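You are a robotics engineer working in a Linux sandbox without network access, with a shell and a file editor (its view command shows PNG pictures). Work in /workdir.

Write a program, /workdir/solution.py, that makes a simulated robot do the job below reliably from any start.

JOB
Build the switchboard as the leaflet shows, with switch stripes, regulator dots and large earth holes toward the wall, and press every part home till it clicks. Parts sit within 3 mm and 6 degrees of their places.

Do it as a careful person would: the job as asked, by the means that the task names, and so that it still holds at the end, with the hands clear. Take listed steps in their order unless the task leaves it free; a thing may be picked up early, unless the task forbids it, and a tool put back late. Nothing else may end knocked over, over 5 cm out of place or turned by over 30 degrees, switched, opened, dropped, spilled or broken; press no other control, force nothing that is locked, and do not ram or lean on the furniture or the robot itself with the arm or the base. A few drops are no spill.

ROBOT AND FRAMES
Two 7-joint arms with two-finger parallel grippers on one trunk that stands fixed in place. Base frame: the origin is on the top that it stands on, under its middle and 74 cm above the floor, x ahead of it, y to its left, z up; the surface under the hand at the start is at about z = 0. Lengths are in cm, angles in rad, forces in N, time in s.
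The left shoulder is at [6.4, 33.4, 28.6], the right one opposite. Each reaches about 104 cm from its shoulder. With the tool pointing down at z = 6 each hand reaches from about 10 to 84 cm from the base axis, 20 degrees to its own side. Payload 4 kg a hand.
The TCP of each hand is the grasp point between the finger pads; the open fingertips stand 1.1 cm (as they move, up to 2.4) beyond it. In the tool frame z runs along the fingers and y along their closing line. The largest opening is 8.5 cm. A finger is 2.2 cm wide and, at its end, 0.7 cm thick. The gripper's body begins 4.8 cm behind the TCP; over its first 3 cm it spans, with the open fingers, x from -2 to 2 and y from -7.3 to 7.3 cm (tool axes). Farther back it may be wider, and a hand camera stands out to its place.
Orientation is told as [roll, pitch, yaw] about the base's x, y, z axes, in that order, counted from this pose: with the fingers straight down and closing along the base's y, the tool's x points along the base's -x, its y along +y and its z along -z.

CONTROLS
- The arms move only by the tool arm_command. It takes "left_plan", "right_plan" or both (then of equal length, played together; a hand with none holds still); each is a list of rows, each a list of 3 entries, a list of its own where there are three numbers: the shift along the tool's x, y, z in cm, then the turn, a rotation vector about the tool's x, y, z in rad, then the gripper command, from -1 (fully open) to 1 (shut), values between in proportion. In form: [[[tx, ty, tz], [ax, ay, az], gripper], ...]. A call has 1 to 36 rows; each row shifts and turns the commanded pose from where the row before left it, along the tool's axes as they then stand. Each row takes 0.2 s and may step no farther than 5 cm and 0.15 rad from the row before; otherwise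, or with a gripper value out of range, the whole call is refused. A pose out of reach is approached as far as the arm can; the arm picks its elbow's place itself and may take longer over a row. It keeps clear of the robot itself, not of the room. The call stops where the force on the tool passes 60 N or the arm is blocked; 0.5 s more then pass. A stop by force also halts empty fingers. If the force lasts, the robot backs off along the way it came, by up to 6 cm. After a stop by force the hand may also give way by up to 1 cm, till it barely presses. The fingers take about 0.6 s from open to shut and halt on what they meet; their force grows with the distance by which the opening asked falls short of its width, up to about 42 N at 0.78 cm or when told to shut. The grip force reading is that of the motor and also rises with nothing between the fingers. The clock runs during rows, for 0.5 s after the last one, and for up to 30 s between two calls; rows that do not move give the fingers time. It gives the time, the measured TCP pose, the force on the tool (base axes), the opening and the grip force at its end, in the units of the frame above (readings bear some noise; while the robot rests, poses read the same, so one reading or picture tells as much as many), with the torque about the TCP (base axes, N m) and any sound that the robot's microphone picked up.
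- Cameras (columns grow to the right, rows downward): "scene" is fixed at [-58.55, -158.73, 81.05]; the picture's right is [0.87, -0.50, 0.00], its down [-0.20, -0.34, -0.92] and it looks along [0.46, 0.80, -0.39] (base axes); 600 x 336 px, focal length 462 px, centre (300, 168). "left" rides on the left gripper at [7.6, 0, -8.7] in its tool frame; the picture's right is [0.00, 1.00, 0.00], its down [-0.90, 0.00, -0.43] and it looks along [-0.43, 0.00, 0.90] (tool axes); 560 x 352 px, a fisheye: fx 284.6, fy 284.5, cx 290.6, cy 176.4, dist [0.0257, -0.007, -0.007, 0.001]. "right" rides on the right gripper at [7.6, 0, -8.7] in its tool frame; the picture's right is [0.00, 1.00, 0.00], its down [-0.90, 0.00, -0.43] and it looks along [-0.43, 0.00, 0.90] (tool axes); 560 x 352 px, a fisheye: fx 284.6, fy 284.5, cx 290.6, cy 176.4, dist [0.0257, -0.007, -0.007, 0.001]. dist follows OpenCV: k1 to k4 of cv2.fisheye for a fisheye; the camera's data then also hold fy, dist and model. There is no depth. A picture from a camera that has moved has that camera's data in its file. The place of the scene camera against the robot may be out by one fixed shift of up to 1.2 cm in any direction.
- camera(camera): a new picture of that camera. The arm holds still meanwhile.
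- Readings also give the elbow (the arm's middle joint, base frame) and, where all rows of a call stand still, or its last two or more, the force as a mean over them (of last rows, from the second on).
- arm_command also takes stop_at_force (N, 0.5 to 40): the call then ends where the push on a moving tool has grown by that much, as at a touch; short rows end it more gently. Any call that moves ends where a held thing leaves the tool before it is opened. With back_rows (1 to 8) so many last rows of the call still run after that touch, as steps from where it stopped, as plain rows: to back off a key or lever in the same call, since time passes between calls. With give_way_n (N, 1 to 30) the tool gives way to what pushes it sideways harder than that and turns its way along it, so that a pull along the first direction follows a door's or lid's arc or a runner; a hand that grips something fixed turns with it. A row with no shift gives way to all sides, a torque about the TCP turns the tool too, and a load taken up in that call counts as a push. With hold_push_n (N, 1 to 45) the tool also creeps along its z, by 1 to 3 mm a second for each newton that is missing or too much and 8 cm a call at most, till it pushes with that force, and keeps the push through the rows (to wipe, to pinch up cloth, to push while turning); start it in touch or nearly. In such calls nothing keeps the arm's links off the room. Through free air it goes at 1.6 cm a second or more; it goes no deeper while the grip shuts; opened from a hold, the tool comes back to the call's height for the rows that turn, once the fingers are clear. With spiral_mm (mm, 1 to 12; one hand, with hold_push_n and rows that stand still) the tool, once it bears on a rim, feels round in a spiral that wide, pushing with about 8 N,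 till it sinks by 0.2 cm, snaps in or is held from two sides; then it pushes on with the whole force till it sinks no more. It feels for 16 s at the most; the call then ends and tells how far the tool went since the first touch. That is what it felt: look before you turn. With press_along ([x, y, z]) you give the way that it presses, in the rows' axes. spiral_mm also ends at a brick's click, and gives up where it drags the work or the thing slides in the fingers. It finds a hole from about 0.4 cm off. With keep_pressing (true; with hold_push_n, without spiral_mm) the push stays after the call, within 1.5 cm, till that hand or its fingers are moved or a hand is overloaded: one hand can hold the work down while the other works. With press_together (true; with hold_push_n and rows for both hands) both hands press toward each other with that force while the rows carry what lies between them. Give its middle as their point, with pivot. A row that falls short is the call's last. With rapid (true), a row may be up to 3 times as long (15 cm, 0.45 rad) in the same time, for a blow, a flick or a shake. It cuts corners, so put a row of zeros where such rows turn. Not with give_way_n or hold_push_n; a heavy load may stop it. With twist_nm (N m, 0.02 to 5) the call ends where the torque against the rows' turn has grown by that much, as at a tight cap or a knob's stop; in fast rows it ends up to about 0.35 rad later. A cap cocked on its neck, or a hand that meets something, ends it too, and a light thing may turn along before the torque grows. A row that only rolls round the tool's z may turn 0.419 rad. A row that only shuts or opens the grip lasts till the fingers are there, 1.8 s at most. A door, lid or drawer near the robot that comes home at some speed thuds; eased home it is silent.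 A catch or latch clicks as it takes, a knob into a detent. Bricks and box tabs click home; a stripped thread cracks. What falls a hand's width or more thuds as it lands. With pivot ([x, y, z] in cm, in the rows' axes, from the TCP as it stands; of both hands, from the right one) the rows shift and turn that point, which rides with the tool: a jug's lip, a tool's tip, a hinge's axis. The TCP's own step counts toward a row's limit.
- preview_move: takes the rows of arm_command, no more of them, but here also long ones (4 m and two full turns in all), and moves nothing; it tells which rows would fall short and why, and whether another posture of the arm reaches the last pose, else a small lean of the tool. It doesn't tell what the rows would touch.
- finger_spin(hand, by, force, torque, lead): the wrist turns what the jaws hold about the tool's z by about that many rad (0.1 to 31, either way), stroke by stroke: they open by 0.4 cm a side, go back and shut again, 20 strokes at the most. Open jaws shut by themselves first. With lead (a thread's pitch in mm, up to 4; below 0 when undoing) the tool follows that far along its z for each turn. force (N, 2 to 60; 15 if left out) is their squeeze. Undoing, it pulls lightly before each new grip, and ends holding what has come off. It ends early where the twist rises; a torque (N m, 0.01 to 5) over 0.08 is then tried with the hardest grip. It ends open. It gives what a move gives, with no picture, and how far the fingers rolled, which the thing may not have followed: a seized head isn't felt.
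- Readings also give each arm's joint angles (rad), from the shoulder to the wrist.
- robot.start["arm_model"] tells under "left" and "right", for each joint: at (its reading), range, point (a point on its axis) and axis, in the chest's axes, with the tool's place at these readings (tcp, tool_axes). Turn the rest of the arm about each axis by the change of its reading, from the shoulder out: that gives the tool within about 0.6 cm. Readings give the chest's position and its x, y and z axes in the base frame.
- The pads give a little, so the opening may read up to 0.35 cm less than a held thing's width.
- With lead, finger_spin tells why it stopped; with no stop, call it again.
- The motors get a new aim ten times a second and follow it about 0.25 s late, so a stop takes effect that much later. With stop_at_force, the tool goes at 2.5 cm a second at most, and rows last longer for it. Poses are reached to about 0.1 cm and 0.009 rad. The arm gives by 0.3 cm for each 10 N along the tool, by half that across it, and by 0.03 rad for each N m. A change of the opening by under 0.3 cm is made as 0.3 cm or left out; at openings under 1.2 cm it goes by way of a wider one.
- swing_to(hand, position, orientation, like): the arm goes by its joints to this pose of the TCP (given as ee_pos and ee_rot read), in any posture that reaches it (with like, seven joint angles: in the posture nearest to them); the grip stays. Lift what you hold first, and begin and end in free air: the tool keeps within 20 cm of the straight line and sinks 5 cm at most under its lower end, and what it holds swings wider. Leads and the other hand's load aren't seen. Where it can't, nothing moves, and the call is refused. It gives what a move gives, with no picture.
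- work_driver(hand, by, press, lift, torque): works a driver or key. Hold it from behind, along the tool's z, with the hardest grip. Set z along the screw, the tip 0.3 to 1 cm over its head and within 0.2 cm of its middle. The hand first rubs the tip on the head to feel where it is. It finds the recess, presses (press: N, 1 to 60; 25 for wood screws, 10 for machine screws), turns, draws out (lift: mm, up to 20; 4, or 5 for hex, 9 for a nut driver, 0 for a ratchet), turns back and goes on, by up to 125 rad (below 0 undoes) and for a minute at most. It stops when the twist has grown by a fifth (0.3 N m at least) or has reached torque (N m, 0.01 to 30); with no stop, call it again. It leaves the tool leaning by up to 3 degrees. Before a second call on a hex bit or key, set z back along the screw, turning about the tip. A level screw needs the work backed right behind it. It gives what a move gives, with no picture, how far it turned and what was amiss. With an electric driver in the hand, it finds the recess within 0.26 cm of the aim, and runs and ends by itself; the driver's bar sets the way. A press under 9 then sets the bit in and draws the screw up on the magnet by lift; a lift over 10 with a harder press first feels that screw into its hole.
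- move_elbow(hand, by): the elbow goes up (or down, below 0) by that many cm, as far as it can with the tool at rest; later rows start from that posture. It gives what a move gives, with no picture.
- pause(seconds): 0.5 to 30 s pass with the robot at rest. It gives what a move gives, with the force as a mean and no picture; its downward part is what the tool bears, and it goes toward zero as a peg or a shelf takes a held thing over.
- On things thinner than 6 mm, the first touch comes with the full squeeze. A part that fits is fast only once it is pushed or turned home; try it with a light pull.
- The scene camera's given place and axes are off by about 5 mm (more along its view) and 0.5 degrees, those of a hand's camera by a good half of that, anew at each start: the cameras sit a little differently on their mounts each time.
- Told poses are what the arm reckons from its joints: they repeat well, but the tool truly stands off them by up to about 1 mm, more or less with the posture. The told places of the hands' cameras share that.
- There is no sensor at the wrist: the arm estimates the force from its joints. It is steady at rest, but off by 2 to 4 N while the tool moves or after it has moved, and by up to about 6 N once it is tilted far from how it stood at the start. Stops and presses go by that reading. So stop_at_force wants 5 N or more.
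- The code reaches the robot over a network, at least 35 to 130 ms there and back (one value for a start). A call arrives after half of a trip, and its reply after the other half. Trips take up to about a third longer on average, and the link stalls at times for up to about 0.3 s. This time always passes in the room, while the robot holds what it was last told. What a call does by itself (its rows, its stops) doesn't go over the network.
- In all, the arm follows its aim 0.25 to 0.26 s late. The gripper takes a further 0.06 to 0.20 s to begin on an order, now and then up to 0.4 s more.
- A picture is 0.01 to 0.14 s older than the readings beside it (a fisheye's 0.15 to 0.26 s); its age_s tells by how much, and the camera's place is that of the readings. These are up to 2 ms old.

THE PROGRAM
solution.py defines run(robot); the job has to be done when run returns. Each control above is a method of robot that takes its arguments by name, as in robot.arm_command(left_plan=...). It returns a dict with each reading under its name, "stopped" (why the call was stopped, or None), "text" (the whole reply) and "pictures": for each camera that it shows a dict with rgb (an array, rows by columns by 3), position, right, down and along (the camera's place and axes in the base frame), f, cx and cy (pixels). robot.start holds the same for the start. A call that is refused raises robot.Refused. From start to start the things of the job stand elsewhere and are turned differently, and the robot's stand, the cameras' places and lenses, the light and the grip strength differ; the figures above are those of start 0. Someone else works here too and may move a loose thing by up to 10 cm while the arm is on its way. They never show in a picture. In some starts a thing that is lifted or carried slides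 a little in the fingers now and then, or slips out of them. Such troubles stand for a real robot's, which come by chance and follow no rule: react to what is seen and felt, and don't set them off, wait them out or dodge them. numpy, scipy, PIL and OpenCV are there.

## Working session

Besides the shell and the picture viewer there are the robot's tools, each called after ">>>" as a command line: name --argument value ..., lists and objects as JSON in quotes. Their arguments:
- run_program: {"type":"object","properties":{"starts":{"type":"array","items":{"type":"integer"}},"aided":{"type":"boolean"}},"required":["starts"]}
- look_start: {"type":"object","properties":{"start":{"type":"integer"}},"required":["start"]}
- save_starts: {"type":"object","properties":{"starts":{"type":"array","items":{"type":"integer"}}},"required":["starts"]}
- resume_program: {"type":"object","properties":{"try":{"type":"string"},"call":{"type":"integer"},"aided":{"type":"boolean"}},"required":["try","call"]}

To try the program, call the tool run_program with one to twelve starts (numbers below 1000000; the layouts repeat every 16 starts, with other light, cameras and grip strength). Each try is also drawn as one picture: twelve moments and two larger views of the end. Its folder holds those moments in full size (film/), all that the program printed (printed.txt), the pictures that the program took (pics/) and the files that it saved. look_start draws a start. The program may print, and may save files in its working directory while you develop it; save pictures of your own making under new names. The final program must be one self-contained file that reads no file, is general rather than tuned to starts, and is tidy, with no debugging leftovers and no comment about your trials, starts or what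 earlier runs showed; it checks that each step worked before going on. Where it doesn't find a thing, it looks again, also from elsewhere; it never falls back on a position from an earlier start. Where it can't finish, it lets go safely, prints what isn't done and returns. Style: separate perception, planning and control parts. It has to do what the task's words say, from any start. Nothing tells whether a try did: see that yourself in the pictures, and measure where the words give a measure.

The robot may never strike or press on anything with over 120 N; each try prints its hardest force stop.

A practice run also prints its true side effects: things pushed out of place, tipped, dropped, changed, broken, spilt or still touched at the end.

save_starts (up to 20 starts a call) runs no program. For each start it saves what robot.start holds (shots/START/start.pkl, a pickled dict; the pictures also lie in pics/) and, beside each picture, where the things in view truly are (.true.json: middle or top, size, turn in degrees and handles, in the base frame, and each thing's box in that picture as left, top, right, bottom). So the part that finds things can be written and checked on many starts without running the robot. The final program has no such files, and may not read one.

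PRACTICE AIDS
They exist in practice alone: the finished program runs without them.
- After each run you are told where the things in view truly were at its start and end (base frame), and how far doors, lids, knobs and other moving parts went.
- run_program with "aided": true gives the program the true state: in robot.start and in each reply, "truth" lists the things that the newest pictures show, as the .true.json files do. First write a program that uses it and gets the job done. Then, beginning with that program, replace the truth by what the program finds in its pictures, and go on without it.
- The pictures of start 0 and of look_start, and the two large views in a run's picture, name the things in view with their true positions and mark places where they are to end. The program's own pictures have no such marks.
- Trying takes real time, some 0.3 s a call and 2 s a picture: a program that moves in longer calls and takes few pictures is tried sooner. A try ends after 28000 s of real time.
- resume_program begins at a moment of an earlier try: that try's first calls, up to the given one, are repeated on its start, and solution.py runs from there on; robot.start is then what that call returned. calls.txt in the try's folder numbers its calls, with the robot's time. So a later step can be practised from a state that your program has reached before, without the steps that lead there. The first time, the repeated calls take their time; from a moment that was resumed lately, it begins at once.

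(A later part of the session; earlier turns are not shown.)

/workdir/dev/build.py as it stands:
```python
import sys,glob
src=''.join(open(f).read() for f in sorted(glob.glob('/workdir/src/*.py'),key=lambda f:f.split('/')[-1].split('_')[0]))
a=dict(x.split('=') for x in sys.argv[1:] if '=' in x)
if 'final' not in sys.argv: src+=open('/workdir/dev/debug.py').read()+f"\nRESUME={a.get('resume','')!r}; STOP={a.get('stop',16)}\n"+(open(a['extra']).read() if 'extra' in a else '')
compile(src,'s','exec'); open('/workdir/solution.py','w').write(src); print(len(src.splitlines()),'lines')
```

>>> run_program --starts '[117,133,149,99,100,106,107,109,110,112,102,103]'

```text
start 117: the program ran to its end; ended at 1452 s after 840 calls; force stops 0; side effects: none; picture: runs/041_start117/film.png
truly, at the start (base frame, cm): white switch module middle [46.2, 51.2, 1.1], turned 72.0 degrees; white switch module middle [57.2, 41.0, 1.1], turned -11.0 degrees; white switch module middle [75.0, 45.2, 1.1], turned 159.0 degrees; grey blank module middle [66.9, 65.5, 1.1], turned 104.0 degrees; white switch module middle [65.2, 31.4, 1.1], turned 81.0 degrees; white switch module middle [64.4, 55.4, 1.1], turned 153.0 degrees; regulator module middle [36.3, 41.0, 2.0], turned 154.0 degrees; outlet module middle [24.8, 34.5, 1.5], turned 154.0 degrees; red switch module middle [62.1, 46.2, 1.1], turned -51.0 degrees; indicator module middle [89.7, 42.9, 1.1], turned -9.0 degrees; grey blank module middle [83.9, 37.3, 1.1], turned 140.0 degrees; red switch module middle [87.2, 25.3, 1.1], turned 167.0 degrees; outlet module middle [-0.1, 14.7, 1.5], turned 118.0 degrees; regulator grip middle [56.1, 50.5, 0.8], turned 170.0 degrees; orange lens middle [64.4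, 39.8, 0.7], turned -42.0 degrees; switchboard cover middle [22.1, 5.0, 2.0], turned -127.0 degrees
truly, at the end (base frame, cm): white switch module middle [54.3, 27.8, 4.9], turned -135.0 degrees; white switch module middle [52.7, 26.1, 4.9], turned -135.0 degrees; white switch module middle [47.8, 21.2, 4.9], turned -135.0 degrees; grey blank module middle [49.4, 22.9, 4.7], turned 45.0 degrees; white switch module middle [51.1, 24.5, 4.9], turned -135.0 degrees; white switch module middle [46.2, 19.6, 4.9], turned -135.0 degrees; regulator module middle [43.7, 17.2, 5.2], turned -135.0 degrees; outlet module middle [48.2, 32.3, 4.7], turned -135.0 degrees; red switch module middle [45.8, 29.8, 4.9], turned -135.0 degrees; indicator module middle [44.2, 28.2, 5.0], turned -135.0 degrees; grey blank module middle [42.5, 26.6, 4.7], turned 45.0 degrees; red switch module middle [40.9, 24.9, 4.9], turned -135.0 degrees; outlet module middle [38.4, 22.5, 4.7], turned -135.0 degrees; regulator grip middle [43.7, 17.2, 6.9], turned 123.0 degrees; orange lens middle [44.2, 28.2, 6.8], turned -1.0 degrees; switchboard cover middle [46.0, 24.7, 5.6], turned -135.0 degrees
#150 Trying again, since the fingers did not get the white switch.
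#642 Trying again, since no hand could take a red switch.
#838 The switchboard is built.

start 133: the program ran to its end; ended at 1555 s after 917 calls; force stops 1, the hardest at 60 N; side effects: none; picture: runs/041_start133/film.png
truly, at the start (base frame, cm): white switch module middle [46.2, 51.2, 1.1], turned 72.0 degrees; white switch module middle [57.2, 40.9, 1.1], turned -11.0 degrees; white switch module middle [75.0, 45.2, 1.1], turned 159.0 degrees; grey blank module middle [66.9, 65.5, 1.1], turned 104.0 degrees; white switch module middle [65.2, 31.4, 1.1], turned 80.0 degrees; white switch module middle [64.4, 55.4, 1.1], turned 153.0 degrees; regulator module middle [36.3, 41.0, 2.0], turned 154.0 degrees; outlet module middle [24.8, 34.5, 1.5], turned 154.0 degrees; red switch module middle [62.1, 46.2, 1.1], turned -51.0 degrees; indicator module middle [89.7, 42.9, 1.1], turned -9.0 degrees; grey blank module middle [83.9, 37.3, 1.1], turned 140.0 degrees; red switch module middle [87.2, 25.3, 1.1], turned 167.0 degrees; outlet module middle [-0.1, 14.7, 1.5], turned 118.0 degrees; regulator grip middle [56.1, 50.5, 0.8], turned 170.0 degrees; orange lens middle [64.4, 39.7, 0.7], turned -42.0 degrees; switchboard cover middle [22.1, 5.0, 2.0], turned -127.0 degrees
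truly, at the end (base frame, cm): white switch module middle [54.3, 27.7, 4.9], turned -135.0 degrees; white switch module middle [52.7, 26.1, 4.9], turned -135.0 degrees; white switch module middle [46.2, 19.6, 4.9], turned -135.0 degrees; grey blank module middle [49.5, 22.9, 4.7], turned 45.0 degrees; white switch module middle [51.1, 24.5, 4.9], turned -135.0 degrees; white switch module middle [47.8, 21.2, 4.9], turned -135.0 degrees; regulator module middle [43.7, 17.2, 5.2], turned -135.0 degrees; outlet module middle [48.2, 32.3, 4.7], turned -135.0 degrees; red switch module middle [45.8, 29.8, 4.9], turned -135.0 degrees; indicator module middle [44.2, 28.2, 5.0], turned -135.0 degrees; grey blank module middle [42.5, 26.5, 4.7], turned 45.0 degrees; red switch module middle [40.9, 24.9, 4.9], turned -135.0 degrees; outlet module middle [38.4, 22.5, 4.7], turned -135.0 degrees; regulator grip middle [43.7, 17.2, 6.9], turned 148.0 degrees; orange lens middle [44.2, 28.2, 6.8], turned -6.0 degrees; switchboard cover middle [46.0, 24.7, 5.6], turned -135.0 degrees
#305 Trying again, since the white switch slipped out of the fingers.
#686 Trying again, since no hand could take a red switch.
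#855 Trying again, since the cover slipped out of the fingers.
#915 The switchboard is built.

start 149: the program ran to its end; ended at 1381 s after 830 calls; force stops 0; side effects: none; picture: runs/041_start149/film.png
truly, at the start (base frame, cm): white switch module middle [46.2, 51.2, 1.1], turned 72.0 degrees; white switch module middle [57.2, 41.0, 1.1], turned -11.0 degrees; white switch module middle [75.0, 45.2, 1.1], turned 159.0 degrees; grey blank module middle [66.9, 65.5, 1.1], turned 104.0 degrees; white switch module middle [65.2, 31.4, 1.1], turned 81.0 degrees; white switch module middle [64.4, 55.4, 1.1], turned 153.0 degrees; regulator module middle [36.3, 41.0, 2.0], turned 154.0 degrees; outlet module middle [24.8, 34.5, 1.5], turned 154.0 degrees; red switch module middle [62.1, 46.2, 1.1], turned -51.0 degrees; indicator module middle [89.7, 42.9, 1.1], turned -9.0 degrees; grey blank module middle [83.9, 37.3, 1.1], turned 140.0 degrees; red switch module middle [87.2, 25.3, 1.1], turned 167.0 degrees; outlet module middle [-0.1, 14.7, 1.5], turned 118.0 degrees; regulator grip middle [56.1, 50.5, 0.8], turned 170.0 degrees; orange lens middle [64.4, 39.8, 0.7], turned -42.0 degrees; switchboard cover middle [22.1, 5.0, 2.0], turned -127.0 degrees
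truly, at the end (base frame, cm): white switch module middle [54.3, 27.8, 4.9], turned -135.0 degrees; white switch module middle [52.7, 26.1, 4.9], turned -135.0 degrees; white switch module middle [47.8, 21.2, 4.9], turned -135.0 degrees; grey blank module middle [49.5, 22.9, 4.8], turned 45.0 degrees; white switch module middle [51.1, 24.5, 4.9], turned -135.0 degrees; white switch module middle [46.2, 19.6, 4.9], turned -135.0 degrees; regulator module middle [43.7, 17.2, 5.2], turned -135.0 degrees; outlet module middle [48.2, 32.3, 4.7], turned -135.0 degrees; red switch module middle [45.8, 29.8, 4.9], turned -135.0 degrees; indicator module middle [44.1, 28.2, 5.0], turned -135.0 degrees; grey blank module middle [42.5, 26.6, 4.7], turned 45.0 degrees; red switch module middle [40.9, 24.9, 4.9], turned -135.0 degrees; outlet module middle [38.4, 22.5, 4.7], turned -135.0 degrees; regulator grip middle [43.7, 17.2, 6.9], turned 139.0 degrees; orange lens middle [44.1, 28.2, 6.8], turned 6.0 degrees; switchboard cover middle [46.0, 24.7, 5.6], turned -135.0 degrees
#634 Trying again, since no hand could take a red switch.
#828 The switchboard is built.

start 99: the program ran to its end; ended at 1329 s after 770 calls; force stops 1, the hardest at 60 N; side effects: none; picture: runs/041_start99/film.png
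truly, at the start (base frame, cm): white switch module middle [39.5, -36.0, 1.1], turned 54.0 degrees; white switch module middle [43.3, -47.2, 1.1], turned -127.0 degrees; white switch module middle [31.0, -3.8, 1.1], turned -77.0 degrees; grey blank module middle [16.9, -25.6, 1.1], turned 108.0 degrees; white switch module middle [9.8, -8.1, 1.1], turned -37.0 degrees; white switch module middle [28.1, -17.9, 1.1], turned 70.0 degrees; regulator module middle [59.3, -47.4, 2.0], turned 132.0 degrees; outlet module middle [51.8, -53.4, 1.5], turned 91.0 degrees; red switch module middle [32.4, -43.1, 1.1], turned -40.0 degrees; indicator module middle [52.9, -11.9, 1.1], turned 86.0 degrees; grey blank module middle [45.2, -1.9, 1.1], turned 48.0 degrees; red switch module middle [34.3, 4.6, 1.1], turned 167.0 degrees; outlet module middle [62.6, -57.2, 1.5], turned 94.0 degrees; regulator grip middle [31.4, 20.0, 0.8], turned 65.0 degrees; orange lens middle [26.0, 1.2, 0.7], turned 48.0 degrees; switchboard cover middle [67.7, -37.9, 2.0], turned -43.0 degrees
truly, at the end (base frame, cm): white switch module middle [43.0, -16.4, 4.9], turned -45.0 degrees; white switch module middle [46.2, -19.6, 4.9], turned -45.0 degrees; white switch module middle [44.6, -18.0, 4.9], turned -45.0 degrees; grey blank module middle [44.2, -28.2, 4.7], turned -45.0 degrees; white switch module middle [51.1, -24.5, 4.9], turned -45.0 degrees; white switch module middle [49.5, -22.9, 4.9], turned -45.0 degrees; regulator module middle [53.5, -27.0, 5.2], turned -45.0 degrees; outlet module middle [38.4, -22.5, 4.7], turned -45.0 degrees; red switch module middle [40.8, -25.0, 4.9], turned -45.0 degrees; indicator module middle [42.5, -26.6, 5.0], turned 135.0 degrees; grey blank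 module middle [47.8, -21.3, 4.7], turned -45.0 degrees; red switch module middle [45.8, -29.8, 4.9], turned -45.0 degrees; outlet module middle [48.2, -32.3, 4.7], turned -45.0 degrees; regulator grip middle [53.5, -27.0, 6.9], turned 24.0 degrees; orange lens middle [42.5, -26.6, 6.8], turned 0.0 degrees; switchboard cover middle [46.0, -24.7, 5.6], turned -45.0 degrees
#767 The switchboard is built.

start 100: the program ran to its end; ended at 1447 s after 891 calls; force stops 1, the hardest at 60 N; side effects: none; picture: runs/041_start100/film.png
truly, at the start (base frame, cm): white switch module middle [38.3, 38.5, 1.1], turned 118.0 degrees; white switch module middle [65.2, 54.2, 1.1], turned -149.0 degrees; white switch module middle [71.1, 46.5, 1.1], turned -59.0 degrees; grey blank module middle [58.7, 43.5, 1.1], turned -32.0 degrees; white switch module middle [79.4, 30.4, 1.1], turned -36.0 degrees; white switch module middle [30.0, 48.7, 1.1], turned -87.0 degrees; regulator module middle [12.1, 8.9, 2.0], turned -104.0 degrees; outlet module middle [0.1, 15.4, 1.5], turned 116.0 degrees; red switch module middle [33.8, 32.8, 1.1], turned 113.0 degrees; indicator module middle [67.5, 64.1, 1.1], turned -20.0 degrees; grey blank module middle [83.1, 40.0, 1.1], turned -31.0 degrees; red switch module middle [72.0, 28.2, 1.1], turned 57.0 degrees; outlet module middle [25.9, 14.1, 1.5], turned -83.0 degrees; regulator grip middle [57.4, 50.3, 0.8], turned 163.0 degrees; orange lens middle [62.8, 36.6, 0.7], turned 16.0 degrees; switchboard cover middle [32.2, 0.8, 2.0], turned -138.0 degrees
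truly, at the end (base frame, cm): white switch module middle [46.2, 19.6, 4.9], turned -135.0 degrees; white switch module middle [47.8, 21.2, 4.9], turned -135.0 degrees; white switch module middle [52.7, 26.1, 4.9], turned -135.0 degrees; grey blank module middle [49.5, 22.9, 4.7], turned -135.0 degrees; white switch module middle [51.1, 24.5, 4.9], turned -135.0 degrees; white switch module middle [54.3, 27.8, 5.0], turned -135.0 degrees; regulator module middle [43.7, 17.2, 5.2], turned -135.0 degrees; outlet module middle [48.2, 32.3, 4.7], turned -135.0 degrees; red switch module middle [40.9, 24.9, 4.9], turned -135.0 degrees; indicator module middle [44.2, 28.2, 5.0], turned -135.0 degrees; grey blank module middle [42.5, 26.6, 4.7], turned -135.0 degrees; red switch module middle [45.8, 29.8, 4.9], turned -135.0 degrees; outlet module middle [38.4, 22.5, 4.7], turned -135.0 degrees; regulator grip middle [43.7, 17.2, 6.9], turned 153.0 degrees; orange lens middle [44.2, 28.2, 6.8], turned 5.0 degrees; switchboard cover middle [46.0, 24.7, 5.6], turned -135.0 degrees
#306 Trying again, since the white switch slipped out of the fingers.
#495 Trying again, since the outlet slipped out of the fingers.
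#515 Trying again, since the outlet slipped out of the fingers.
#891 The switchboard is built.

start 106: the program ran to its end; ended at 1463 s after 840 calls; force stops 0; side effects: none; picture: runs/041_start106/film.png
truly, at the start (base frame, cm): white switch module middle [48.2, -26.3, 1.1], turned -45.0 degrees; white switch module middle [26.2, -55.1, 1.1], turned 28.0 degrees; white switch module middle [52.5, -32.2, 1.1], turned 125.0 degrees; grey blank module middle [71.3, -63.0, 1.1], turned -128.0 degrees; white switch module middle [68.8, -52.3, 1.1], turned -172.0 degrees; white switch module middle [63.1, -57.7, 1.1], turned -129.0 degrees; regulator module middle [42.0, -22.4, 2.0], turned -51.0 degrees; outlet module middle [12.9, -43.0, 1.5], turned -54.0 degrees; red switch module middle [49.5, -67.9, 1.1], turned 109.0 degrees; indicator module middle [61.6, -32.7, 1.1], turned -168.0 degrees; grey blank module middle [44.5, -57.4, 1.1], turned -49.0 degrees; red switch module middle [55.0, -73.7, 1.1], turned 78.0 degrees; outlet module middle [28.9, 5.1, 1.5], turned 136.0 degrees; regulator grip middle [53.6, -55.7, 0.8], turned -36.0 degrees; orange lens middle [37.9, -54.6, 0.7], turned 22.0 degrees; switchboard cover middle [15.2, -20.1, 2.0], turned 133.0 degrees
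truly, at the end (base frame, cm): white switch module middle [31.6, -44.0, 5.0], turned 135.0 degrees; white switch module middle [28.4, -40.7, 4.9], turned 135.0 degrees; white switch module middle [33.2, -45.6, 4.9], turned 135.0 degrees; grey blank module middle [33.7, -35.4, 4.7], turned -45.0 degrees; white switch module middle [26.8, -39.1, 4.9], turned 135.0 degrees; white switch module middle [34.9, -47.2, 5.0], turned 135.0 degrees; regulator module middle [24.3, -36.7, 5.2], turned 135.0 degrees; outlet module middle [29.6, -31.4, 4.7], turned 135.0 degrees; red switch module middle [36.9, -38.7, 4.9], turned 135.0 degrees; indicator module middle [35.3, -37.0, 5.0], turned -45.0 degrees; grey blank module middle [30.0, -42.4, 4.7], turned 135.0 degrees; red switch module middle [32.0, -33.8, 4.9], turned 135.0 degrees; outlet module middle [39.4, -41.1, 4.7], turned 135.0 degrees; regulator grip middle [24.3, -36.7, 6.9], turned 11.0 degrees; orange lens middle [35.3, -37.0, 6.8], turned -4.0 degrees; switchboard cover middle [31.8, -38.9, 5.6], turned -45.0 degrees
#209 Trying again, since the fingers did not get the blank.
#351 Trying again, since the white switch slipped out of the fingers.
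#525 Trying again, since the indicator slipped out of the fingers.
#838 The switchboard is built.

start 107: the program ran to its end; ended at 1371 s after 826 calls; force stops 0; side effects: none; picture: runs/041_start107/film.png
truly, at the start (base frame, cm): white switch module middle [34.8, -34.2, 1.1], turned -162.0 degrees; white switch module middle [28.9, -5.7, 1.1], turned 84.0 degrees; white switch module middle [22.4, -13.8, 1.1], turned -59.0 degrees; grey blank module middle [13.1, -7.2, 1.5], turned -35.0 degrees; white switch module middle [7.8, 7.2, 1.1], turned -73.0 degrees; white switch module middle [40.7, -2.3, 1.1], turned 98.0 degrees; regulator module middle [65.0, -56.9, 2.0], turned 30.0 degrees; outlet module middle [61.6, -48.9, 1.5], turned -118.0 degrees; red switch module middle [36.0, 3.4, 1.1], turned 166.0 degrees; indicator module middle [48.0, -45.3, 1.1], turned -13.0 degrees; grey blank module middle [17.6, -22.4, 1.1], turned 129.0 degrees; red switch module middle [51.4, -11.2, 1.1], turned 4.0 degrees; outlet module middle [51.3, -53.1, 1.5], turned 178.0 degrees; regulator grip middle [14.3, 2.0, 0.8], turned 48.0 degrees; orange lens middle [23.0, 1.4, 0.7], turned -177.0 degrees; switchboard cover middle [74.4, -43.2, 2.0], turned -43.0 degrees
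truly, at the end (base frame, cm): white switch module middle [46.2, -19.6, 4.9], turned -45.0 degrees; white switch module middle [44.5, -18.1, 4.9], turned -46.0 degrees; white switch module middle [43.0, -16.4, 4.9], turned -45.0 degrees; grey blank module middle [47.8, -21.3, 4.7], turned 135.0 degrees; white switch module middle [51.1, -24.5, 4.9], turned -45.0 degrees; white switch module middle [49.5, -22.9, 4.9], turned -45.0 degrees; regulator module middle [53.5, -27.0, 5.2], turned -45.0 degrees; outlet module middle [38.4, -22.5, 4.7], turned -45.0 degrees; red switch module middle [40.9, -24.9, 4.9], turned -45.0 degrees; indicator module middle [42.5, -26.6, 5.0], turned -45.0 degrees; grey blank module middle [44.2, -28.2, 4.7], turned 135.0 degrees; red switch module middle [45.8, -29.8, 4.9], turned -45.0 degrees; outlet module middle [48.2, -32.3, 4.7], turned -45.0 degrees; regulator grip middle [53.5, -27.0, 6.9], turned 41.0 degrees; orange lens middle [42.5, -26.6, 6.8], turned -178.0 degrees; switchboard cover middle [46.0, -24.7, 5.6], turned 135.0 degrees
#825 The switchboard is built.

start 109: the program ran to its end; ended at 1338 s after 789 calls; force stops 0; side effects: none; picture: runs/041_start109/film.png
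truly, at the start (base frame, cm): white switch module middle [23.8, -3.7, 1.1], turned -82.0 degrees; white switch module middle [30.9, -28.0, 1.1], turned -155.0 degrees; white switch module middle [30.3, 19.6, 1.1], turned 120.0 degrees; grey blank module middle [22.2, -24.6, 1.1], turned 157.0 degrees; white switch module middle [10.5, -11.5, 1.1], turned 0.0 degrees; white switch module middle [30.7, -11.9, 1.1], turned -87.0 degrees; regulator module middle [57.0, -60.2, 2.0], turned 66.0 degrees; outlet module middle [56.7, -48.8, 1.5], turned 105.0 degrees; red switch module middle [9.6, 0.3, 1.1], turned -117.0 degrees; indicator module middle [42.5, -40.5, 1.1], turned -89.0 degrees; grey blank module middle [52.8, -9.0, 1.1], turned 103.0 degrees; red switch module middle [40.1, 8.1, 1.1], turned -66.0 degrees; outlet module middle [73.9, -61.5, 1.5], turned -141.0 degrees; regulator grip middle [12.9, -28.0, 0.8], turned -3.0 degrees; orange lens middle [34.7, -4.3, 0.7], turned 130.0 degrees; switchboard cover middle [74.8, -40.0, 2.0], turned -40.0 degrees
truly, at the end (base frame, cm): white switch module middle [43.0, -16.4, 4.9], turned -45.0 degrees; white switch module middle [51.1, -24.5, 4.9], turned -45.0 degrees; white switch module middle [46.2, -19.6, 4.9], turned -45.0 degrees; grey blank module middle [47.8, -21.2, 4.7], turned 135.0 degrees; white switch module middle [49.5, -22.9, 4.9], turned -45.0 degrees; white switch module middle [44.6, -18.0, 4.9], turned -45.0 degrees; regulator module middle [53.5, -27.0, 5.2], turned -45.0 degrees; outlet module middle [38.4, -22.5, 4.7], turned -45.0 degrees; red switch module middle [45.8, -29.8, 4.9], turned -45.0 degrees; indicator module middle [42.5, -26.6, 5.0], turned -45.0 degrees; grey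 blank module middle [44.2, -28.2, 4.7], turned 135.0 degrees; red switch module middle [40.9, -24.9, 4.9], turned -45.0 degrees; outlet module middle [48.2, -32.3, 4.7], turned -45.0 degrees; regulator grip middle [53.5, -27.0, 6.9], turned -25.0 degrees; orange lens middle [42.5, -26.6, 6.8], turned 116.0 degrees; switchboard cover middle [46.0, -24.7, 5.6], turned 135.0 degrees
#788 The switchboard is built.

start 110: the program ran to its end; ended at 1304 s after 774 calls; force stops 0; side effects: none; picture: runs/041_start110/film.png
truly, at the start (base frame, cm): white switch module middle [31.2, 19.1, 1.1], turned -87.0 degrees; white switch module middle [23.7, -39.7, 1.1], turned -77.0 degrees; white switch module middle [29.2, -4.6, 1.1], turned -128.0 degrees; grey blank module middle [23.8, 7.3, 1.1], turned 84.0 degrees; white switch module middle [20.9, -16.7, 1.1], turned -86.0 degrees; white switch module middle [11.2, 3.1, 1.1], turned -83.0 degrees; regulator module middle [51.2, -59.7, 2.0], turned 50.0 degrees; outlet module middle [57.7, -13.1, 1.5], turned -129.0 degrees; red switch module middle [32.0, 4.0, 1.1], turned 49.0 degrees; indicator module middle [35.5, -37.0, 1.1], turned 110.0 degrees; grey blank module middle [17.4, 15.0, 1.1], turned 94.0 degrees; red switch module middle [20.3, -4.8, 1.1], turned -36.0 degrees; outlet module middle [52.6, -69.1, 1.5], turned 12.0 degrees; regulator grip middle [7.9, -17.3, 0.8], turned 23.0 degrees; orange lens middle [36.6, -8.4, 0.7], turned 151.0 degrees; switchboard cover middle [73.3, -47.8, 2.0], turned -30.0 degrees
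truly, at the end (base frame, cm): white switch module middle [49.5, -22.9, 4.9], turned -45.0 degrees; white switch module middle [46.2, -19.7, 4.9], turned -45.0 degrees; white switch module middle [43.0, -16.4, 4.9], turned -45.0 degrees; grey blank module middle [47.8, -21.3, 4.7], turned 134.0 degrees; white switch module middle [44.6, -18.0, 4.9], turned -45.0 degrees; white switch module middle [51.1, -24.5, 4.9], turned -45.0 degrees; regulator module middle [53.5, -27.0, 5.2], turned -45.0 degrees; outlet module middle [38.4, -22.5, 4.7], turned -45.0 degrees; red switch module middle [40.9, -24.9, 5.0], turned -45.0 degrees; indicator module middle [42.5, -26.6, 5.0], turned 135.0 degrees; grey blank module middle [44.2, -28.2, 4.7], turned -45.0 degrees; red switch module middle [45.8, -29.8, 4.9], turned -45.0 degrees; outlet module middle [48.2, -32.3, 4.7], turned -45.0 degrees; regulator grip middle [53.5, -27.0, 6.9], turned 9.0 degrees; orange lens middle [42.5, -26.6, 6.8], turned 132.0 degrees; switchboard cover middle [46.0, -24.7, 5.6], turned 135.0 degrees
#772 The switchboard is built.

start 112: the program ran to its end; ended at 1307 s after 806 calls; force stops 0; side effects: none; picture: runs/041_start112/film.png
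truly, at the start (base frame, cm): white switch module middle [24.9, 14.3, 1.1], turned -51.0 degrees; white switch module middle [0.3, -8.8, 1.1], turned -97.0 degrees; white switch module middle [17.9, 4.2, 1.1], turned 98.0 degrees; grey blank module middle [10.5, 11.1, 1.1], turned -9.0 degrees; white switch module middle [34.6, 18.6, 1.1], turned -150.0 degrees; white switch module middle [12.1, -8.9, 1.1], turned 168.0 degrees; regulator module middle [22.3, -61.7, 2.0], turned -72.0 degrees; outlet module middle [16.6, -42.6, 1.5], turned 133.0 degrees; red switch module middle [36.7, 29.9, 1.1], turned 78.0 degrees; indicator module middle [49.3, 23.9, 1.1], turned -10.0 degrees; grey blank module middle [12.8, -19.8, 1.1], turned 64.0 degrees; red switch module middle [11.1, 24.9, 1.1], turned 143.0 degrees; outlet module middle [14.7, -57.0, 1.5], turned 33.0 degrees; regulator grip middle [32.1, 3.6, 0.8], turned 74.0 degrees; orange lens middle [15.8, 32.3, 0.7], turned 74.0 degrees; switchboard cover middle [37.0, -49.5, 2.0], turned -89.0 degrees
truly, at the end (base frame, cm): white switch module middle [33.8, -16.1, 4.9], turned -90.0 degrees; white switch module middle [33.8, -18.5, 4.9], turned -90.0 degrees; white switch module middle [33.8, -9.3, 4.9], turned -90.0 degrees; grey blank module middle [33.8, -13.8, 4.7], turned -90.0 degrees; white switch module middle [33.8, -7.0, 4.9], turned -90.0 degrees; white switch module middle [33.8, -11.6, 4.9], turned -90.0 degrees; regulator module middle [33.7, -21.9, 5.2], turned -90.0 degrees; outlet module middle [26.2, -21.9, 4.7], turned -90.0 degrees; red switch module middle [26.3, -18.4, 4.9], turned -90.0 degrees; indicator module middle [26.3, -13.9, 5.0], turned -90.0 degrees; grey blank module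 middle [26.3, -16.1, 4.7], turned -90.0 degrees; red switch module middle [26.3, -11.5, 4.9], turned -90.0 degrees; outlet module middle [26.2, -8.1, 4.7], turned -90.0 degrees; regulator grip middle [33.7, -21.9, 6.9], turned 77.0 degrees; switchboard cover middle [30.0, -15.0, 5.6], turned -90.0 degrees
#806 The switchboard is built.

start 102: the program ran to its end; ended at 1597 s after 859 calls; force stops 0; side effects: board lamp on the floor; picture: runs/041_start102/film.png
truly, at the start (base frame, cm): white switch module middle [64.7, 38.7, 1.1], turned 35.0 degrees; white switch module middle [54.6, 42.5, 1.1], turned 60.0 degrees; white switch module middle [71.9, 44.9, 1.1], turned 137.0 degrees; grey blank module middle [58.5, 49.2, 1.1], turned -177.0 degrees; white switch module middle [65.6, 58.7, 1.1], turned -118.0 degrees; white switch module middle [42.1, 45.2, 1.1], turned 87.0 degrees; regulator module middle [19.7, 36.7, 2.0], turned 46.0 degrees; outlet module middle [13.5, 17.4, 1.5], turned 123.0 degrees; red switch module middle [75.9, 37.6, 1.1], turned -149.0 degrees; indicator module middle [30.9, 31.2, 1.1], turned -48.0 degrees; grey blank module middle [49.7, 61.8, 1.1], turned -8.0 degrees; red switch module middle [57.6, 17.9, 1.1], turned -64.0 degrees; outlet module middle [8.5, 10.1, 1.5], turned -151.0 degrees; regulator grip middle [69.6, 52.9, 0.8], turned -52.0 degrees; orange lens middle [52.6, 55.8, 0.7], turned 87.0 degrees; switchboard cover middle [29.7, 3.1, 2.0], turned -148.0 degrees
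truly, at the end (base frame, cm): white switch module middle [54.3, 27.7, 4.9], turned -135.0 degrees; white switch module middle [52.7, 26.1, 4.9], turned -135.0 degrees; white switch module middle [47.8, 21.2, 4.9], turned -135.0 degrees; grey blank module middle [49.5, 22.9, 4.7], turned 45.0 degrees; white switch module middle [46.2, 19.6, 4.9], turned -135.0 degrees; white switch module middle [51.1, 24.5, 4.9], turned -135.0 degrees; regulator module middle [43.7, 17.2, 5.2], turned -135.0 degrees; outlet module middle [48.2, 32.3, 4.7], turned -135.0 degrees; red switch module middle [45.8, 29.8, 4.9], turned -135.0 degrees; indicator module middle [-47.6, 75.5, -72.9], turned -127.0 degrees; grey blank module middle [49.7, 61.8, 1.1], turned -8.0 degrees; red switch module middle [57.6, 17.9, 1.1], turned -64.0 degrees; outlet module middle [8.5, 10.1, 1.5], turned -151.0 degrees; regulator grip middle [69.6, 52.9, 0.8], turned -52.0 degrees; orange lens middle [52.6, 55.8, 0.7], turned 87.0 degrees; switchboard cover middle [29.7, 3.1, 2.0], turned -148.0 degrees
#76 Trying again, since the fingers did not get the white switch.
#377 Trying again, since the white switch slipped out of the fingers.
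#589 Trying again, since the indicator slipped out of the fingers.
#856 Stopped, since no indicator is to be found.
#859 Not fitted: indicator, blank, red switch, outlet, lens, regulator grip, cover

start 103: the program ran to its end; ended at 1366 s after 811 calls; force stops 0; side effects: none; picture: runs/041_start103/film.png
truly, at the start (base frame, cm): white switch module middle [6.7, -22.6, 1.1], turned -82.0 degrees; white switch module middle [27.8, -31.6, 1.1], turned -44.0 degrees; white switch module middle [28.7, 3.9, 1.1], turned -53.0 degrees; grey blank module middle [36.8, 7.0, 1.1], turned -133.0 degrees; white switch module middle [12.0, 6.7, 1.1], turned 77.0 degrees; white switch module middle [25.2, 15.2, 1.1], turned -145.0 degrees; regulator module middle [43.1, -39.1, 2.0], turned 133.0 degrees; outlet module middle [54.3, -52.1, 1.5], turned -105.0 degrees; red switch module middle [26.4, -4.5, 1.1], turned -150.0 degrees; indicator module middle [15.4, -22.5, 1.1], turned 131.0 degrees; grey blank module middle [51.1, -9.2, 1.1], turned 58.0 degrees; red switch module middle [19.4, -12.5, 1.1], turned -38.0 degrees; outlet module middle [49.0, -45.4, 1.5], turned -159.0 degrees; regulator grip middle [10.5, -9.6, 0.8], turned 54.0 degrees; orange lens middle [7.1, 12.4, 0.7], turned 133.0 degrees; switchboard cover middle [61.6, -35.1, 2.0], turned -63.0 degrees
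truly, at the end (base frame, cm): white switch module middle [42.3, -15.9, 4.9], turned -45.0 degrees; white switch module middle [39.1, -12.6, 4.9], turned -45.0 degrees; white switch module middle [35.9, -9.3, 4.9], turned -45.0 degrees; grey blank module middle [37.1, -21.1, 4.7], turned -45.0 degrees; white switch module middle [44.0, -17.5, 4.9], turned -45.0 degrees; white switch module middle [37.5, -10.9, 4.9], turned -45.0 degrees; regulator module middle [46.4, -19.9, 5.2], turned -45.0 degrees; outlet module middle [41.1, -25.2, 4.7], turned -45.0 degrees; red switch module middle [33.8, -17.9, 4.9], turned -45.0 degrees; indicator module middle [35.5, -19.5, 5.0], turned 135.0 degrees; grey blank module middle [40.7, -14.2, 4.7], turned -45.0 degrees; red switch module middle [38.7, -22.7, 4.9], turned -45.0 degrees; outlet module middle [31.4, -15.5, 4.7], turned -45.0 degrees; regulator grip middle [46.4, -19.9, 6.9], turned 32.0 degrees; orange lens middle [35.5, -19.5, 6.8], turned 149.0 degrees; switchboard cover middle [38.9, -17.7, 5.6], turned 135.0 degrees
#555 Trying again, since the blank slipped out of the fingers.
#754 Trying again, since the fingers did not get the cover.
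#765 Trying again, since the cover slipped out of the fingers.
#809 The switchboard is built.
```

```bash
cd /workdir && cat dev/lg.sh && bash dev/lg.sh 041 102 560 620 220; grep -h nudge runs/041_start1{17,33,49}/log.txt
```

```text
#!/bin/bash
# lg.sh run start from to
awk -v a=$3 -v b=$4 '{n=substr($2,2)+0} n>=a && n<=b' /workdir/runs/$(printf %03d $1)_start$2/log.txt | grep -v "{.stops so far" | cut -c8-${5:-175} | sed 's/  */ /g; s/\[ /[/g'
1095.6 #637 nudge [87.2  25.46  1.05] ('left', np.float64(80.91201371733565), array([ 4.83,  1.29, -7.  ]), array([ 0.43, -0.43, -0.8 ]))
1133.8 #681 nudge [87.24 25.21  1.09] ('left', np.float64(80.76087827732246), array([ 4.83,  1.29, -7.  ]), array([ 0.43, -0.43, -0.8 ]))
1034.5 #629 nudge [87.25 25.41  1.08] ('left', np.float64(79.41419573819027), array([ 4.83,  1.28, -7.  ]), array([ 0.43, -0.43, -0.8 ]))awk: fatal: cannot open file `/workdir/runs/033_start102/log.txt' for reading: No such file or directory
```

```bash
cd /workdir && cat src/i_arm.py src/g_space.py && sed -n 570,595p runs/041_start102/calls.txt | cut -c1-260
```

```text
# ======================================================================================
# Control
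# ======================================================================================

class Refusal(Trouble):
    """The robot would not begin a move."""


class Arm:
    """Moves one arm and keeps its readings. Rows count from the aim, which is the commanded pose."""

    def __init__(self, robot, side, sounds):
        self.robot, self.side, self.sounds = robot, side, sounds
        self.kinematics = Kinematics(robot.start["arm_model"][side], np.array(robot.start["chest position"]))
        self.mount = np.eye(4)
        self.read(robot.start)
        self.aim, self.asked_opening = self.tool, WIDEST
        self.blank = self.picture(robot.start)
        self.camera = inverse(self.tool) @ self.blank.frame

    def read(self, reply):
        side = self.side
        axes = Rotation.from_euler("xyz", reply[side + "_ee_rot"]).as_matrix() @ POINTING_DOWN
        self.tool, self.joints = pose(reply[side + "_ee_pos"], axes), np.array(reply[side + "_joint angles"])
        self.opening, self.push = reply[side + "_opening"], reply[side + "_ft_force"][2]
        self.sounds += re.findall("snap|pop", str(reply.get("heard")))

    def balls(self):
        return self.kinematics.balls(self.joints, self.opening)

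    def call(self, control, goal, **arguments):
        """Runs a control that moves toward the goal; tells whether it ran to its end."""
        try:
            reply = control(**arguments)
        except self.robot.Refused as refusal:
            raise Refusal(f"the {self.side} arm refused a move: {refusal}") from refusal
        self.read(reply)
        short = any("out of reach" in key for key in reply)
        self.aim = self.tool if short or reply["stopped"] else goal
        if short and pose_gap(self.tool, goal)[0] > 0.3:
            raise Trouble(f"the {self.side} arm fell short of its aim")
        return not reply["stopped"]

    def row(self, shift=np.zeros(3), spin=np.zeros(3)):
        return [shift.tolist(), spin.tolist(), float(np.clip(1 - 2 * self.asked_opening / WIDEST, -1, 1))]

    def line(self, goal, step=4.0, **options):
        """Goes straight to the goal; tells whether nothing stopped it."""
        start, axes = self.aim, self.aim[:3, :3]
        shift, spin = goal[:3, 3] - start[:3, 3], turn_vector(axes.T @ goal[:3, :3])
        count = int(np.clip(np.ceil(max(np.linalg.norm(shift) / step, np.linalg.norm(spin) / 0.12)), 1, 36))
        rows = []
        for _ in range(count):
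            rows.append(self.row(axes.T @ shift / count, spin / count))
            axes = axes @ turn(spin / count)
        done = self.call(self.robot.arm_command, goal, **{self.side + "_plan": rows}, **options)
        if not done and np.linalg.norm(shift) > 0.1:
            way = unit(shift) * (unit(shift) @ (self.tool - start)[:3, 3])
            self.aim = pose(start[:3, 3] + way, goal[:3, :3] if np.linalg.norm(spin) < 0.01 else self.tool[:3, :3])
        return done

    def feel(self, goal, force, step=0.4):
        """Goes slowly to the goal; tells whether it got there without meeting this force."""
        return self.line(goal, step, stop_at_force=force)

    def seek(self, force):
        """Feels round for a hole under what the tool holds, and pushes that down into it."""
        self.call(self.robot.arm_command, self.aim, **{self.side + "_plan": [self.row()] * 2},
                  hold_push_n=force, spiral_mm=3, press_along=(-self.aim[2, :3]).tolist())
        self.aim = self.tool

    def back_off(self, goal):
        """Goes straight to the goal, though the fingers report on the way that they are empty now."""
        if not any(self.line(goal) for _ in range(3)):
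            raise Trouble(f"the {self.side} hand is caught")

    def grip(self, opening):
        if opening != self.asked_opening:
            self.asked_opening = opening
            self.line(self.aim)

    def swing(self, joints, tool=None, splits=3):
        """Goes by the joints; where the robot will not do that in one piece, in shorter ones or in a line."""
        tool = self.kinematics.forward(joints)[2] if tool is None else tool
        with warnings.catch_warnings(action="ignore"):
            angles = Rotation.from_matrix(tool[:3, :3] @ POINTING_DOWN).as_euler("xyz")
        try:
            return self.call(self.robot.swing_to, tool, hand=self.side, position=tool[:3, 3].tolist(),
                             orientation=angles.tolist(), like=joints.tolist())
        except Refusal:
            if splits == 0:
                return self.line(tool)
            return self.swing((self.joints + joints) / 2, None, splits - 1) and self.swing(joints, tool, splits - 1)

    def ease(self):
        """Takes the aim up to where the tool is, so that it no longer pushes."""
        lag = self.tool[2, 3] - self.aim[2, 3]
        if lag > 0.15:
            self.line(shifted(self.aim, (lag - 0.08) * Z))

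    def picture(self, reply):
        picture = Picture.from_reply(reply["pictures"][self.side], self.mount)
        picture.hide(finger_boxes(self.tool, self.opening), 0.12)
        return picture

    def look(self):
        self.read(self.robot.pause(seconds=0.5))
        return self.picture(self.robot.camera(camera=self.side))


# ======================================================================================
# Planning: room to move
# ======================================================================================

HOVER = 7.0
AMPLE = 4.0
SINKING = 5.0
TUCKED = np.array([[0, -0.05, 0, 1.25, 0, 1.9, 0], [0, -0.3, 0, 1.25, 0, 1.9, 0]])


def carried(tools, balls):
    """Balls that ride with the tool, for each tool pose."""
    centres = balls[:, :3] @ np.swapaxes(tools[..., :3, :3], -1, -2) + tools[..., None, :3, 3]
    return np.concatenate([centres, np.broadcast_to(balls[:, 3:], centres.shape[:-1] + (1,))], -1)


def lowest(balls):
    return (balls[..., 2] - balls[..., 3]).min(-1)


def cheapest_path(costs, true_cost):
    """The steps from node 0 to node 1, or None. The hopeful costs are corrected as steps come into question."""
    checked = set()
    while len(checked) < 800:
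        total, before = dijkstra(costs, indices=0, return_predecessors=True)
        if not np.isfinite(total[1]):
            break
        steps = [(before[1], 1)]
        while steps[0][0] != 0:
            steps.insert(0, (before[steps[0][0]], steps[0][0]))
        if checked.issuperset(steps):
            return steps
        for a, b in set(steps) - checked:
            costs[a, b] = costs[b, a] = true_cost(a, b)
            checked |= {(a, b), (b, a)}
    return None


@dataclass
class Station:
    """A tool pose that an arm can come down to, with the posture from which it does so."""
    side: str
    tool: np.ndarray
    hover: np.ndarray
    joints: np.ndarray
    cost: float
    index: int


class Space:
    """The room that one arm has among boxes and balls."""

    def __init__(self, side, kinematics, boxes, *balls):
        self.side, self.kinematics, self.balls = side, kinematics, np.concatenate([MAST_BALLS, *balls])
        self.boxes = [(box, box.corners().min(0), box.corners().max(0)) for box in MAST_BOXES + boxes]

    def gap(self, balls, own_column=False):
        """For each set of balls its distance from the things in the room, up to AMPLE."""
        centres, radii = balls[..., :3].reshape(-1, 3), balls[..., 3].reshape(-1)
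        gaps = np.full(len(radii), AMPLE)
        bottoms, reach = centres[:, 2] - radii, AMPLE + radii.max(initial=0)
        low, high = centres.min(0, initial=np.inf) - reach, centres.max(0, initial=-np.inf) + reach
        for box, box_low, box_high in self.boxes:
            if (box_low < high).all() and (box_high > low).all():
                near = np.flatnonzero(bottoms < box_high[2] + AMPLE)
                gaps[near] = np.minimum(gaps[near], box.distance(centres[near]) - radii[near])
        others = np.concatenate([self.balls, self.kinematics.column]) if own_column else self.balls
        others = others[((others[:, :3] + others[:, 3:] > low) & (others[:, :3] - others[:, 3:] < high)).all(1)]
        if len(others):
            gaps = np.minimum(gaps, (cdist(centres, others[:, :3]) - others[:, 3]).min(1) - radii - 0.7)
        return gaps.reshape(balls.shape[:-1]).min(-1)

    def arm_gap(self, joints, hand):
        """The gap around the links, and between the upper arm and the hand."""
        elbow, wrist, tool = self.kinematics.forward(joints)
        balls = carried(tool, hand)
        own = line_distance(balls[..., :3], self.kinematics.shoulder, elbow[..., None, :]) - balls[..., 3]
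        return np.minimum(self.gap(self.kinematics.links(elbow, wrist)), own.min(-1) - LINK_RADIUS) - 1

    def clearance(self, joints, hand):
        balls = carried(self.kinematics.forward(joints)[2], hand)
        return np.minimum.reduce([self.gap(balls, True), lowest(balls), self.arm_gap(joints, hand)])

    def stations(self, tools, hand, start, extra=0.0, away=HOVER * Z):
        """The tool poses that can be reached in a straight line from this far away, cheapest first."""
        hovers = shifted(tools, away)
        (joints, cost), (above, cost_above) = self.kinematics.postures(tools), self.kinematics.postures(hovers)
        cost = np.where(np.abs(above - joints).max(-1) < 0.7, np.maximum(cost, cost_above), np.inf)
        wrists = tools[:, :3, 3] - self.kinematics.hand_length * tools[:, :3, 2]
        across = ramp(wrists[:, 0], 20, 0) * ramp(wrists[:, 1] * np.sign(self.kinematics.shoulder[1]), 20, 5)
        cost = 3 * cost + swing_time(start, above) + (extra + 25 * across)[:, None]
        rows = np.flatnonzero(np.isfinite(cost).any(1) & (lowest(carried(tools, hand)) > 0.15))
        way = np.stack([tools[rows] + share * (hovers - tools)[rows] for share in (0, 0.25, 0.55, 1)])
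        gaps = self.gap(carried(way, hand), True).min(0)
        rows, gaps = rows[gaps > 0.15], gaps[gaps > 0.15]
        choices = np.argsort(cost[rows], 1)[:, :4]
        pairs = rows[:, None], choices
        arm_gaps = self.arm_gap(np.stack([joints[pairs], above[pairs]]), hand).min(0)
        cost = cost[pairs] + np.where(arm_gaps > 0.15, 12 * ramp(arm_gaps, 2.5, 0), np.inf)
        cost += (30 * ramp(gaps, 1.0, 0) + 6 * ramp(gaps, 3, 0))[:, None]
        found = [Station(self.side, tools[row], hovers[row], above[row, choice[costs.argmin()]], costs.min(), row)
                 for row, choice, costs in zip(rows, choices, cost) if np.isfinite(costs.min())]
        return sorted(found, key=lambda station: station.cost)

    def nearest_postures(self, tools, like):
        joints, cost = self.kinematics.postures(tools)
        distance = np.abs(joints - like[:, None]).sum(-1) + 0.2 * cost
        return joints[np.arange(len(tools)), distance.argmin(1)][np.isfinite(distance.min(1))]

    def detours(self, start, goal):
        """Postures that may lead round what lies between two others."""
        share = np.linspace(0, 1, 5)[:, None]
        between = start + share * (goal - start)
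        tools = self.kinematics.forward(between)[2]
        tools[:, :3, 3] = tools[0, :3, 3] + share * (tools[-1, :3, 3] - tools[0, :3, 3])
        inward = unit((self.kinematics.shoulder - tools[:, :3, 3]) * [1, 1, 0])
        steps = (0, 0), (6, 0), (14, 0), (26, 0), (6, 12), (8, -12), (24, 14)
        shifts = [up * Z + back * inward for up, back in steps] + [5 * Z + 14 * X]
        moved = [self.nearest_postures(shifted(tools, shift), between) for shift in shifts]
        tucked = [np.where([0, 1, 1, 1, 1, 1, 0], tuck * self.kinematics.signs, between) for tuck in TUCKED]
        swung = [end + np.outer([-0.6, -0.3, 0.3, 0.6], np.eye(7)[0]) for end in (start, goal)]
        postures = np.concatenate([*moved, *tucked, *swung])
        postures = np.concatenate([postures, postures + np.random.normal(0, 0.25, postures.shape)])
        return np.clip(postures, self.kinematics.limits[0] + 0.1, self.kinematics.limits[1] - 0.1)

    def swing_cost(self, first, second, hand, surcharge, margin):
        """The cost of going straight by the joints; infinite where the arm would come too near to something."""
        count = int(np.abs(second - first) @ [70, 70, 40, 50, 25, 30, 10] / 3) + 3
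        joints = np.linspace(first, second, count)
        tools = self.kinematics.forward(joints)[2]
        points = tools[:, :3, 3]
        way = np.r_[0, np.cumsum(np.linalg.norm(np.diff(points, axis=0), axis=1))]
        clearance = self.clearance(joints, hand)
        wanted = np.minimum(clearance[0] + 0.08 * way, clearance[-1] + 0.08 * (way[-1] - way)) - 0.3
        if (clearance < np.minimum(wanted, margin)).any():
            return np.inf
        cost = swing_time(first, second) + float(surcharge(points)[1:] @ np.diff(way))
        if first[5] * second[5] < 0:    # with the wrist going through straight, the tool may sink under its way
            sunk = carried(shifted(tools, -SINKING * Z), hand)
            cost += 10 * ramp(np.minimum(self.gap(sunk), lowest(sunk)).min(), 2, -1)
        return cost

    def route(self, start, goal, hand, surcharge):
        """Postures to swing through; surcharge(points) tells how unwelcome each place of the tool is."""
        if self.swing_cost(start, goal, hand, surcharge, 2.5) < swing_time(start, goal) + 2:
            return self.short_swings(start, goal)
        for margin in (2.5, 2.0, 1.2, 0.8, 0.8):
            nodes = self.detours(start, goal)
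            nodes = np.concatenate([[start, goal], nodes[self.clearance(nodes, hand) > margin]])
            path = cheapest_path(swing_time(nodes[:, None], nodes[None]),
                                 lambda a, b: self.swing_cost(nodes[a], nodes[b], hand, surcharge, margin))
            if path:
                return [joints for a, b in path for joints in self.short_swings(nodes[a], nodes[b])]
        raise Trouble("there is no clear way for the arm")

    def short_swings(self, first, second):
        """Divides a swing until the tool keeps near the straight line in each piece."""
        points = self.kinematics.forward(np.linspace(first, second, 21))[2][:, :3, 3]
        straying = line_distance(points, points[0], points[-1] + 1e-6).max()
        if straying < 14 and points[:, 2].min() > min(points[0, 2], points[-1, 2]) - 3:
            return [second]
        middle = (first + second) / 2
        return self.short_swings(first, middle) + self.short_swings(middle, second)
570 938.4 s arm_command
571 939.2 s arm_command
572 940.1 s arm_command
573 942.8 s swing_to
574 943.8 s pause
575 943.9 s camera
576 945.1 s arm_command
577 949.0 s arm_command
578 950.1 s arm_command
579 951.1 s arm_command
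580 956.7 s swing_to
581 957.7 s pause
582 957.7 s camera
583 959.4 s arm_command
584 962.7 s arm_command
585 963.9 s arm_command
586 964.6 s arm_command
587 965.5 s arm_command
588 967.7 s swing_to
589 969.6 s swing_to
590 970.4 s arm_command
591 971.8 s arm_command
592 973.7 s swing_to
593 974.7 s pause
594 974.7 s camera
595 978.5 s swing_to
```

```bash
cd /workdir && python dev/build.py final && cp solution.py dev/solution_041.py && bash dev/lg.sh 41 102 555 600 220; grep -n "" runs/041_start102/swings.txt | awk -F'[: ]' '$2>=580 && $2<=592' | cut -c1-260
```

```text
2711 lines
#555 push 14.1 z 9.23
#556 push 21.1 z 9.23
#557 push 27.2 z 9.22
#558 push 32.4 z 9.19
#559 ~ arm_command {'heard': 'snap'}
#559 push 28.0 z 8.79
#563 seated True 
#563 === seat 9 indicator
#568 take l indicator at [30.93 31.14 1.1 ] up 0.07 tilt -20 w 4.5/5.8 cost 81 doubt 9.4 -> [38.26 43.53] -20 
#575 hold fit 0.64 d [-0.02 -0.05 -0.05] rot [-0. 0. -0.1] 
#577 feel 6 STOP left [0.01 0.11 0.19] push 1.2
#583 take l indicator at [38.23 45.56 1.14] up 0.07 tilt -35 w 4.5/5.8 cost 44 doubt 7.3 -> [56.66 46.52] 51 
#589 ~ swing_to {'stopped': 'stopped (left hand): the held thing left the tool; the commanded pose is now the measured one', 'heard': 'thud', 'stopped (left hand)': 'the held thing left the tool; the commanded p
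#589 !! Trying again, since the indicator slipped out of the fingers.
#590 ~ arm_command {'heard': 'thud, thud'}
#590 === seat 9 indicator
#594 view l [-13. -25. 25.] 6
#597 view l [-9. -29. 25.] 6
#600 view l [-9. -15. 25.] 6
86:580 1 1 5.6 -0.086 0.44 -0.021 2.227 0.707 0.567 1.019 -0.773 0.698 0.0 1.836 -0.476 1.111 -0.473 -0.75 0.696 0.033 1.84 -0.494 1.117 -0.452 5.89 0.6
87:588 1 1 2.2 -0.761 0.696 0.026 1.833 -0.485 1.122 -0.456 -0.552 0.519 0.0 1.873 -0.182 1.287 -0.966 -0.527 0.52 0.035 1.871 -0.194 1.293 -0.949 4.48 0.03
88:589 1 0 1.9 -0.527 0.52 0.035 1.871 -0.194 1.293 -0.949 0.132 1.115 0.0 1.043 0.664 1.615 -2.42 -0.475 0.515 -0.009 1.854 -0.068 1.173 -1.148 0.0 0.0
89:592 1 1 1.9 -0.475 0.515 -0.009 1.854 -0.068 1.173 -1.147 -0.394 0.207 0.0 2.164 0.0 0.771 -0.744 -0.428 0.208 -0.037 2.162 0.009 0.77 -0.752 8.51 0.0
```

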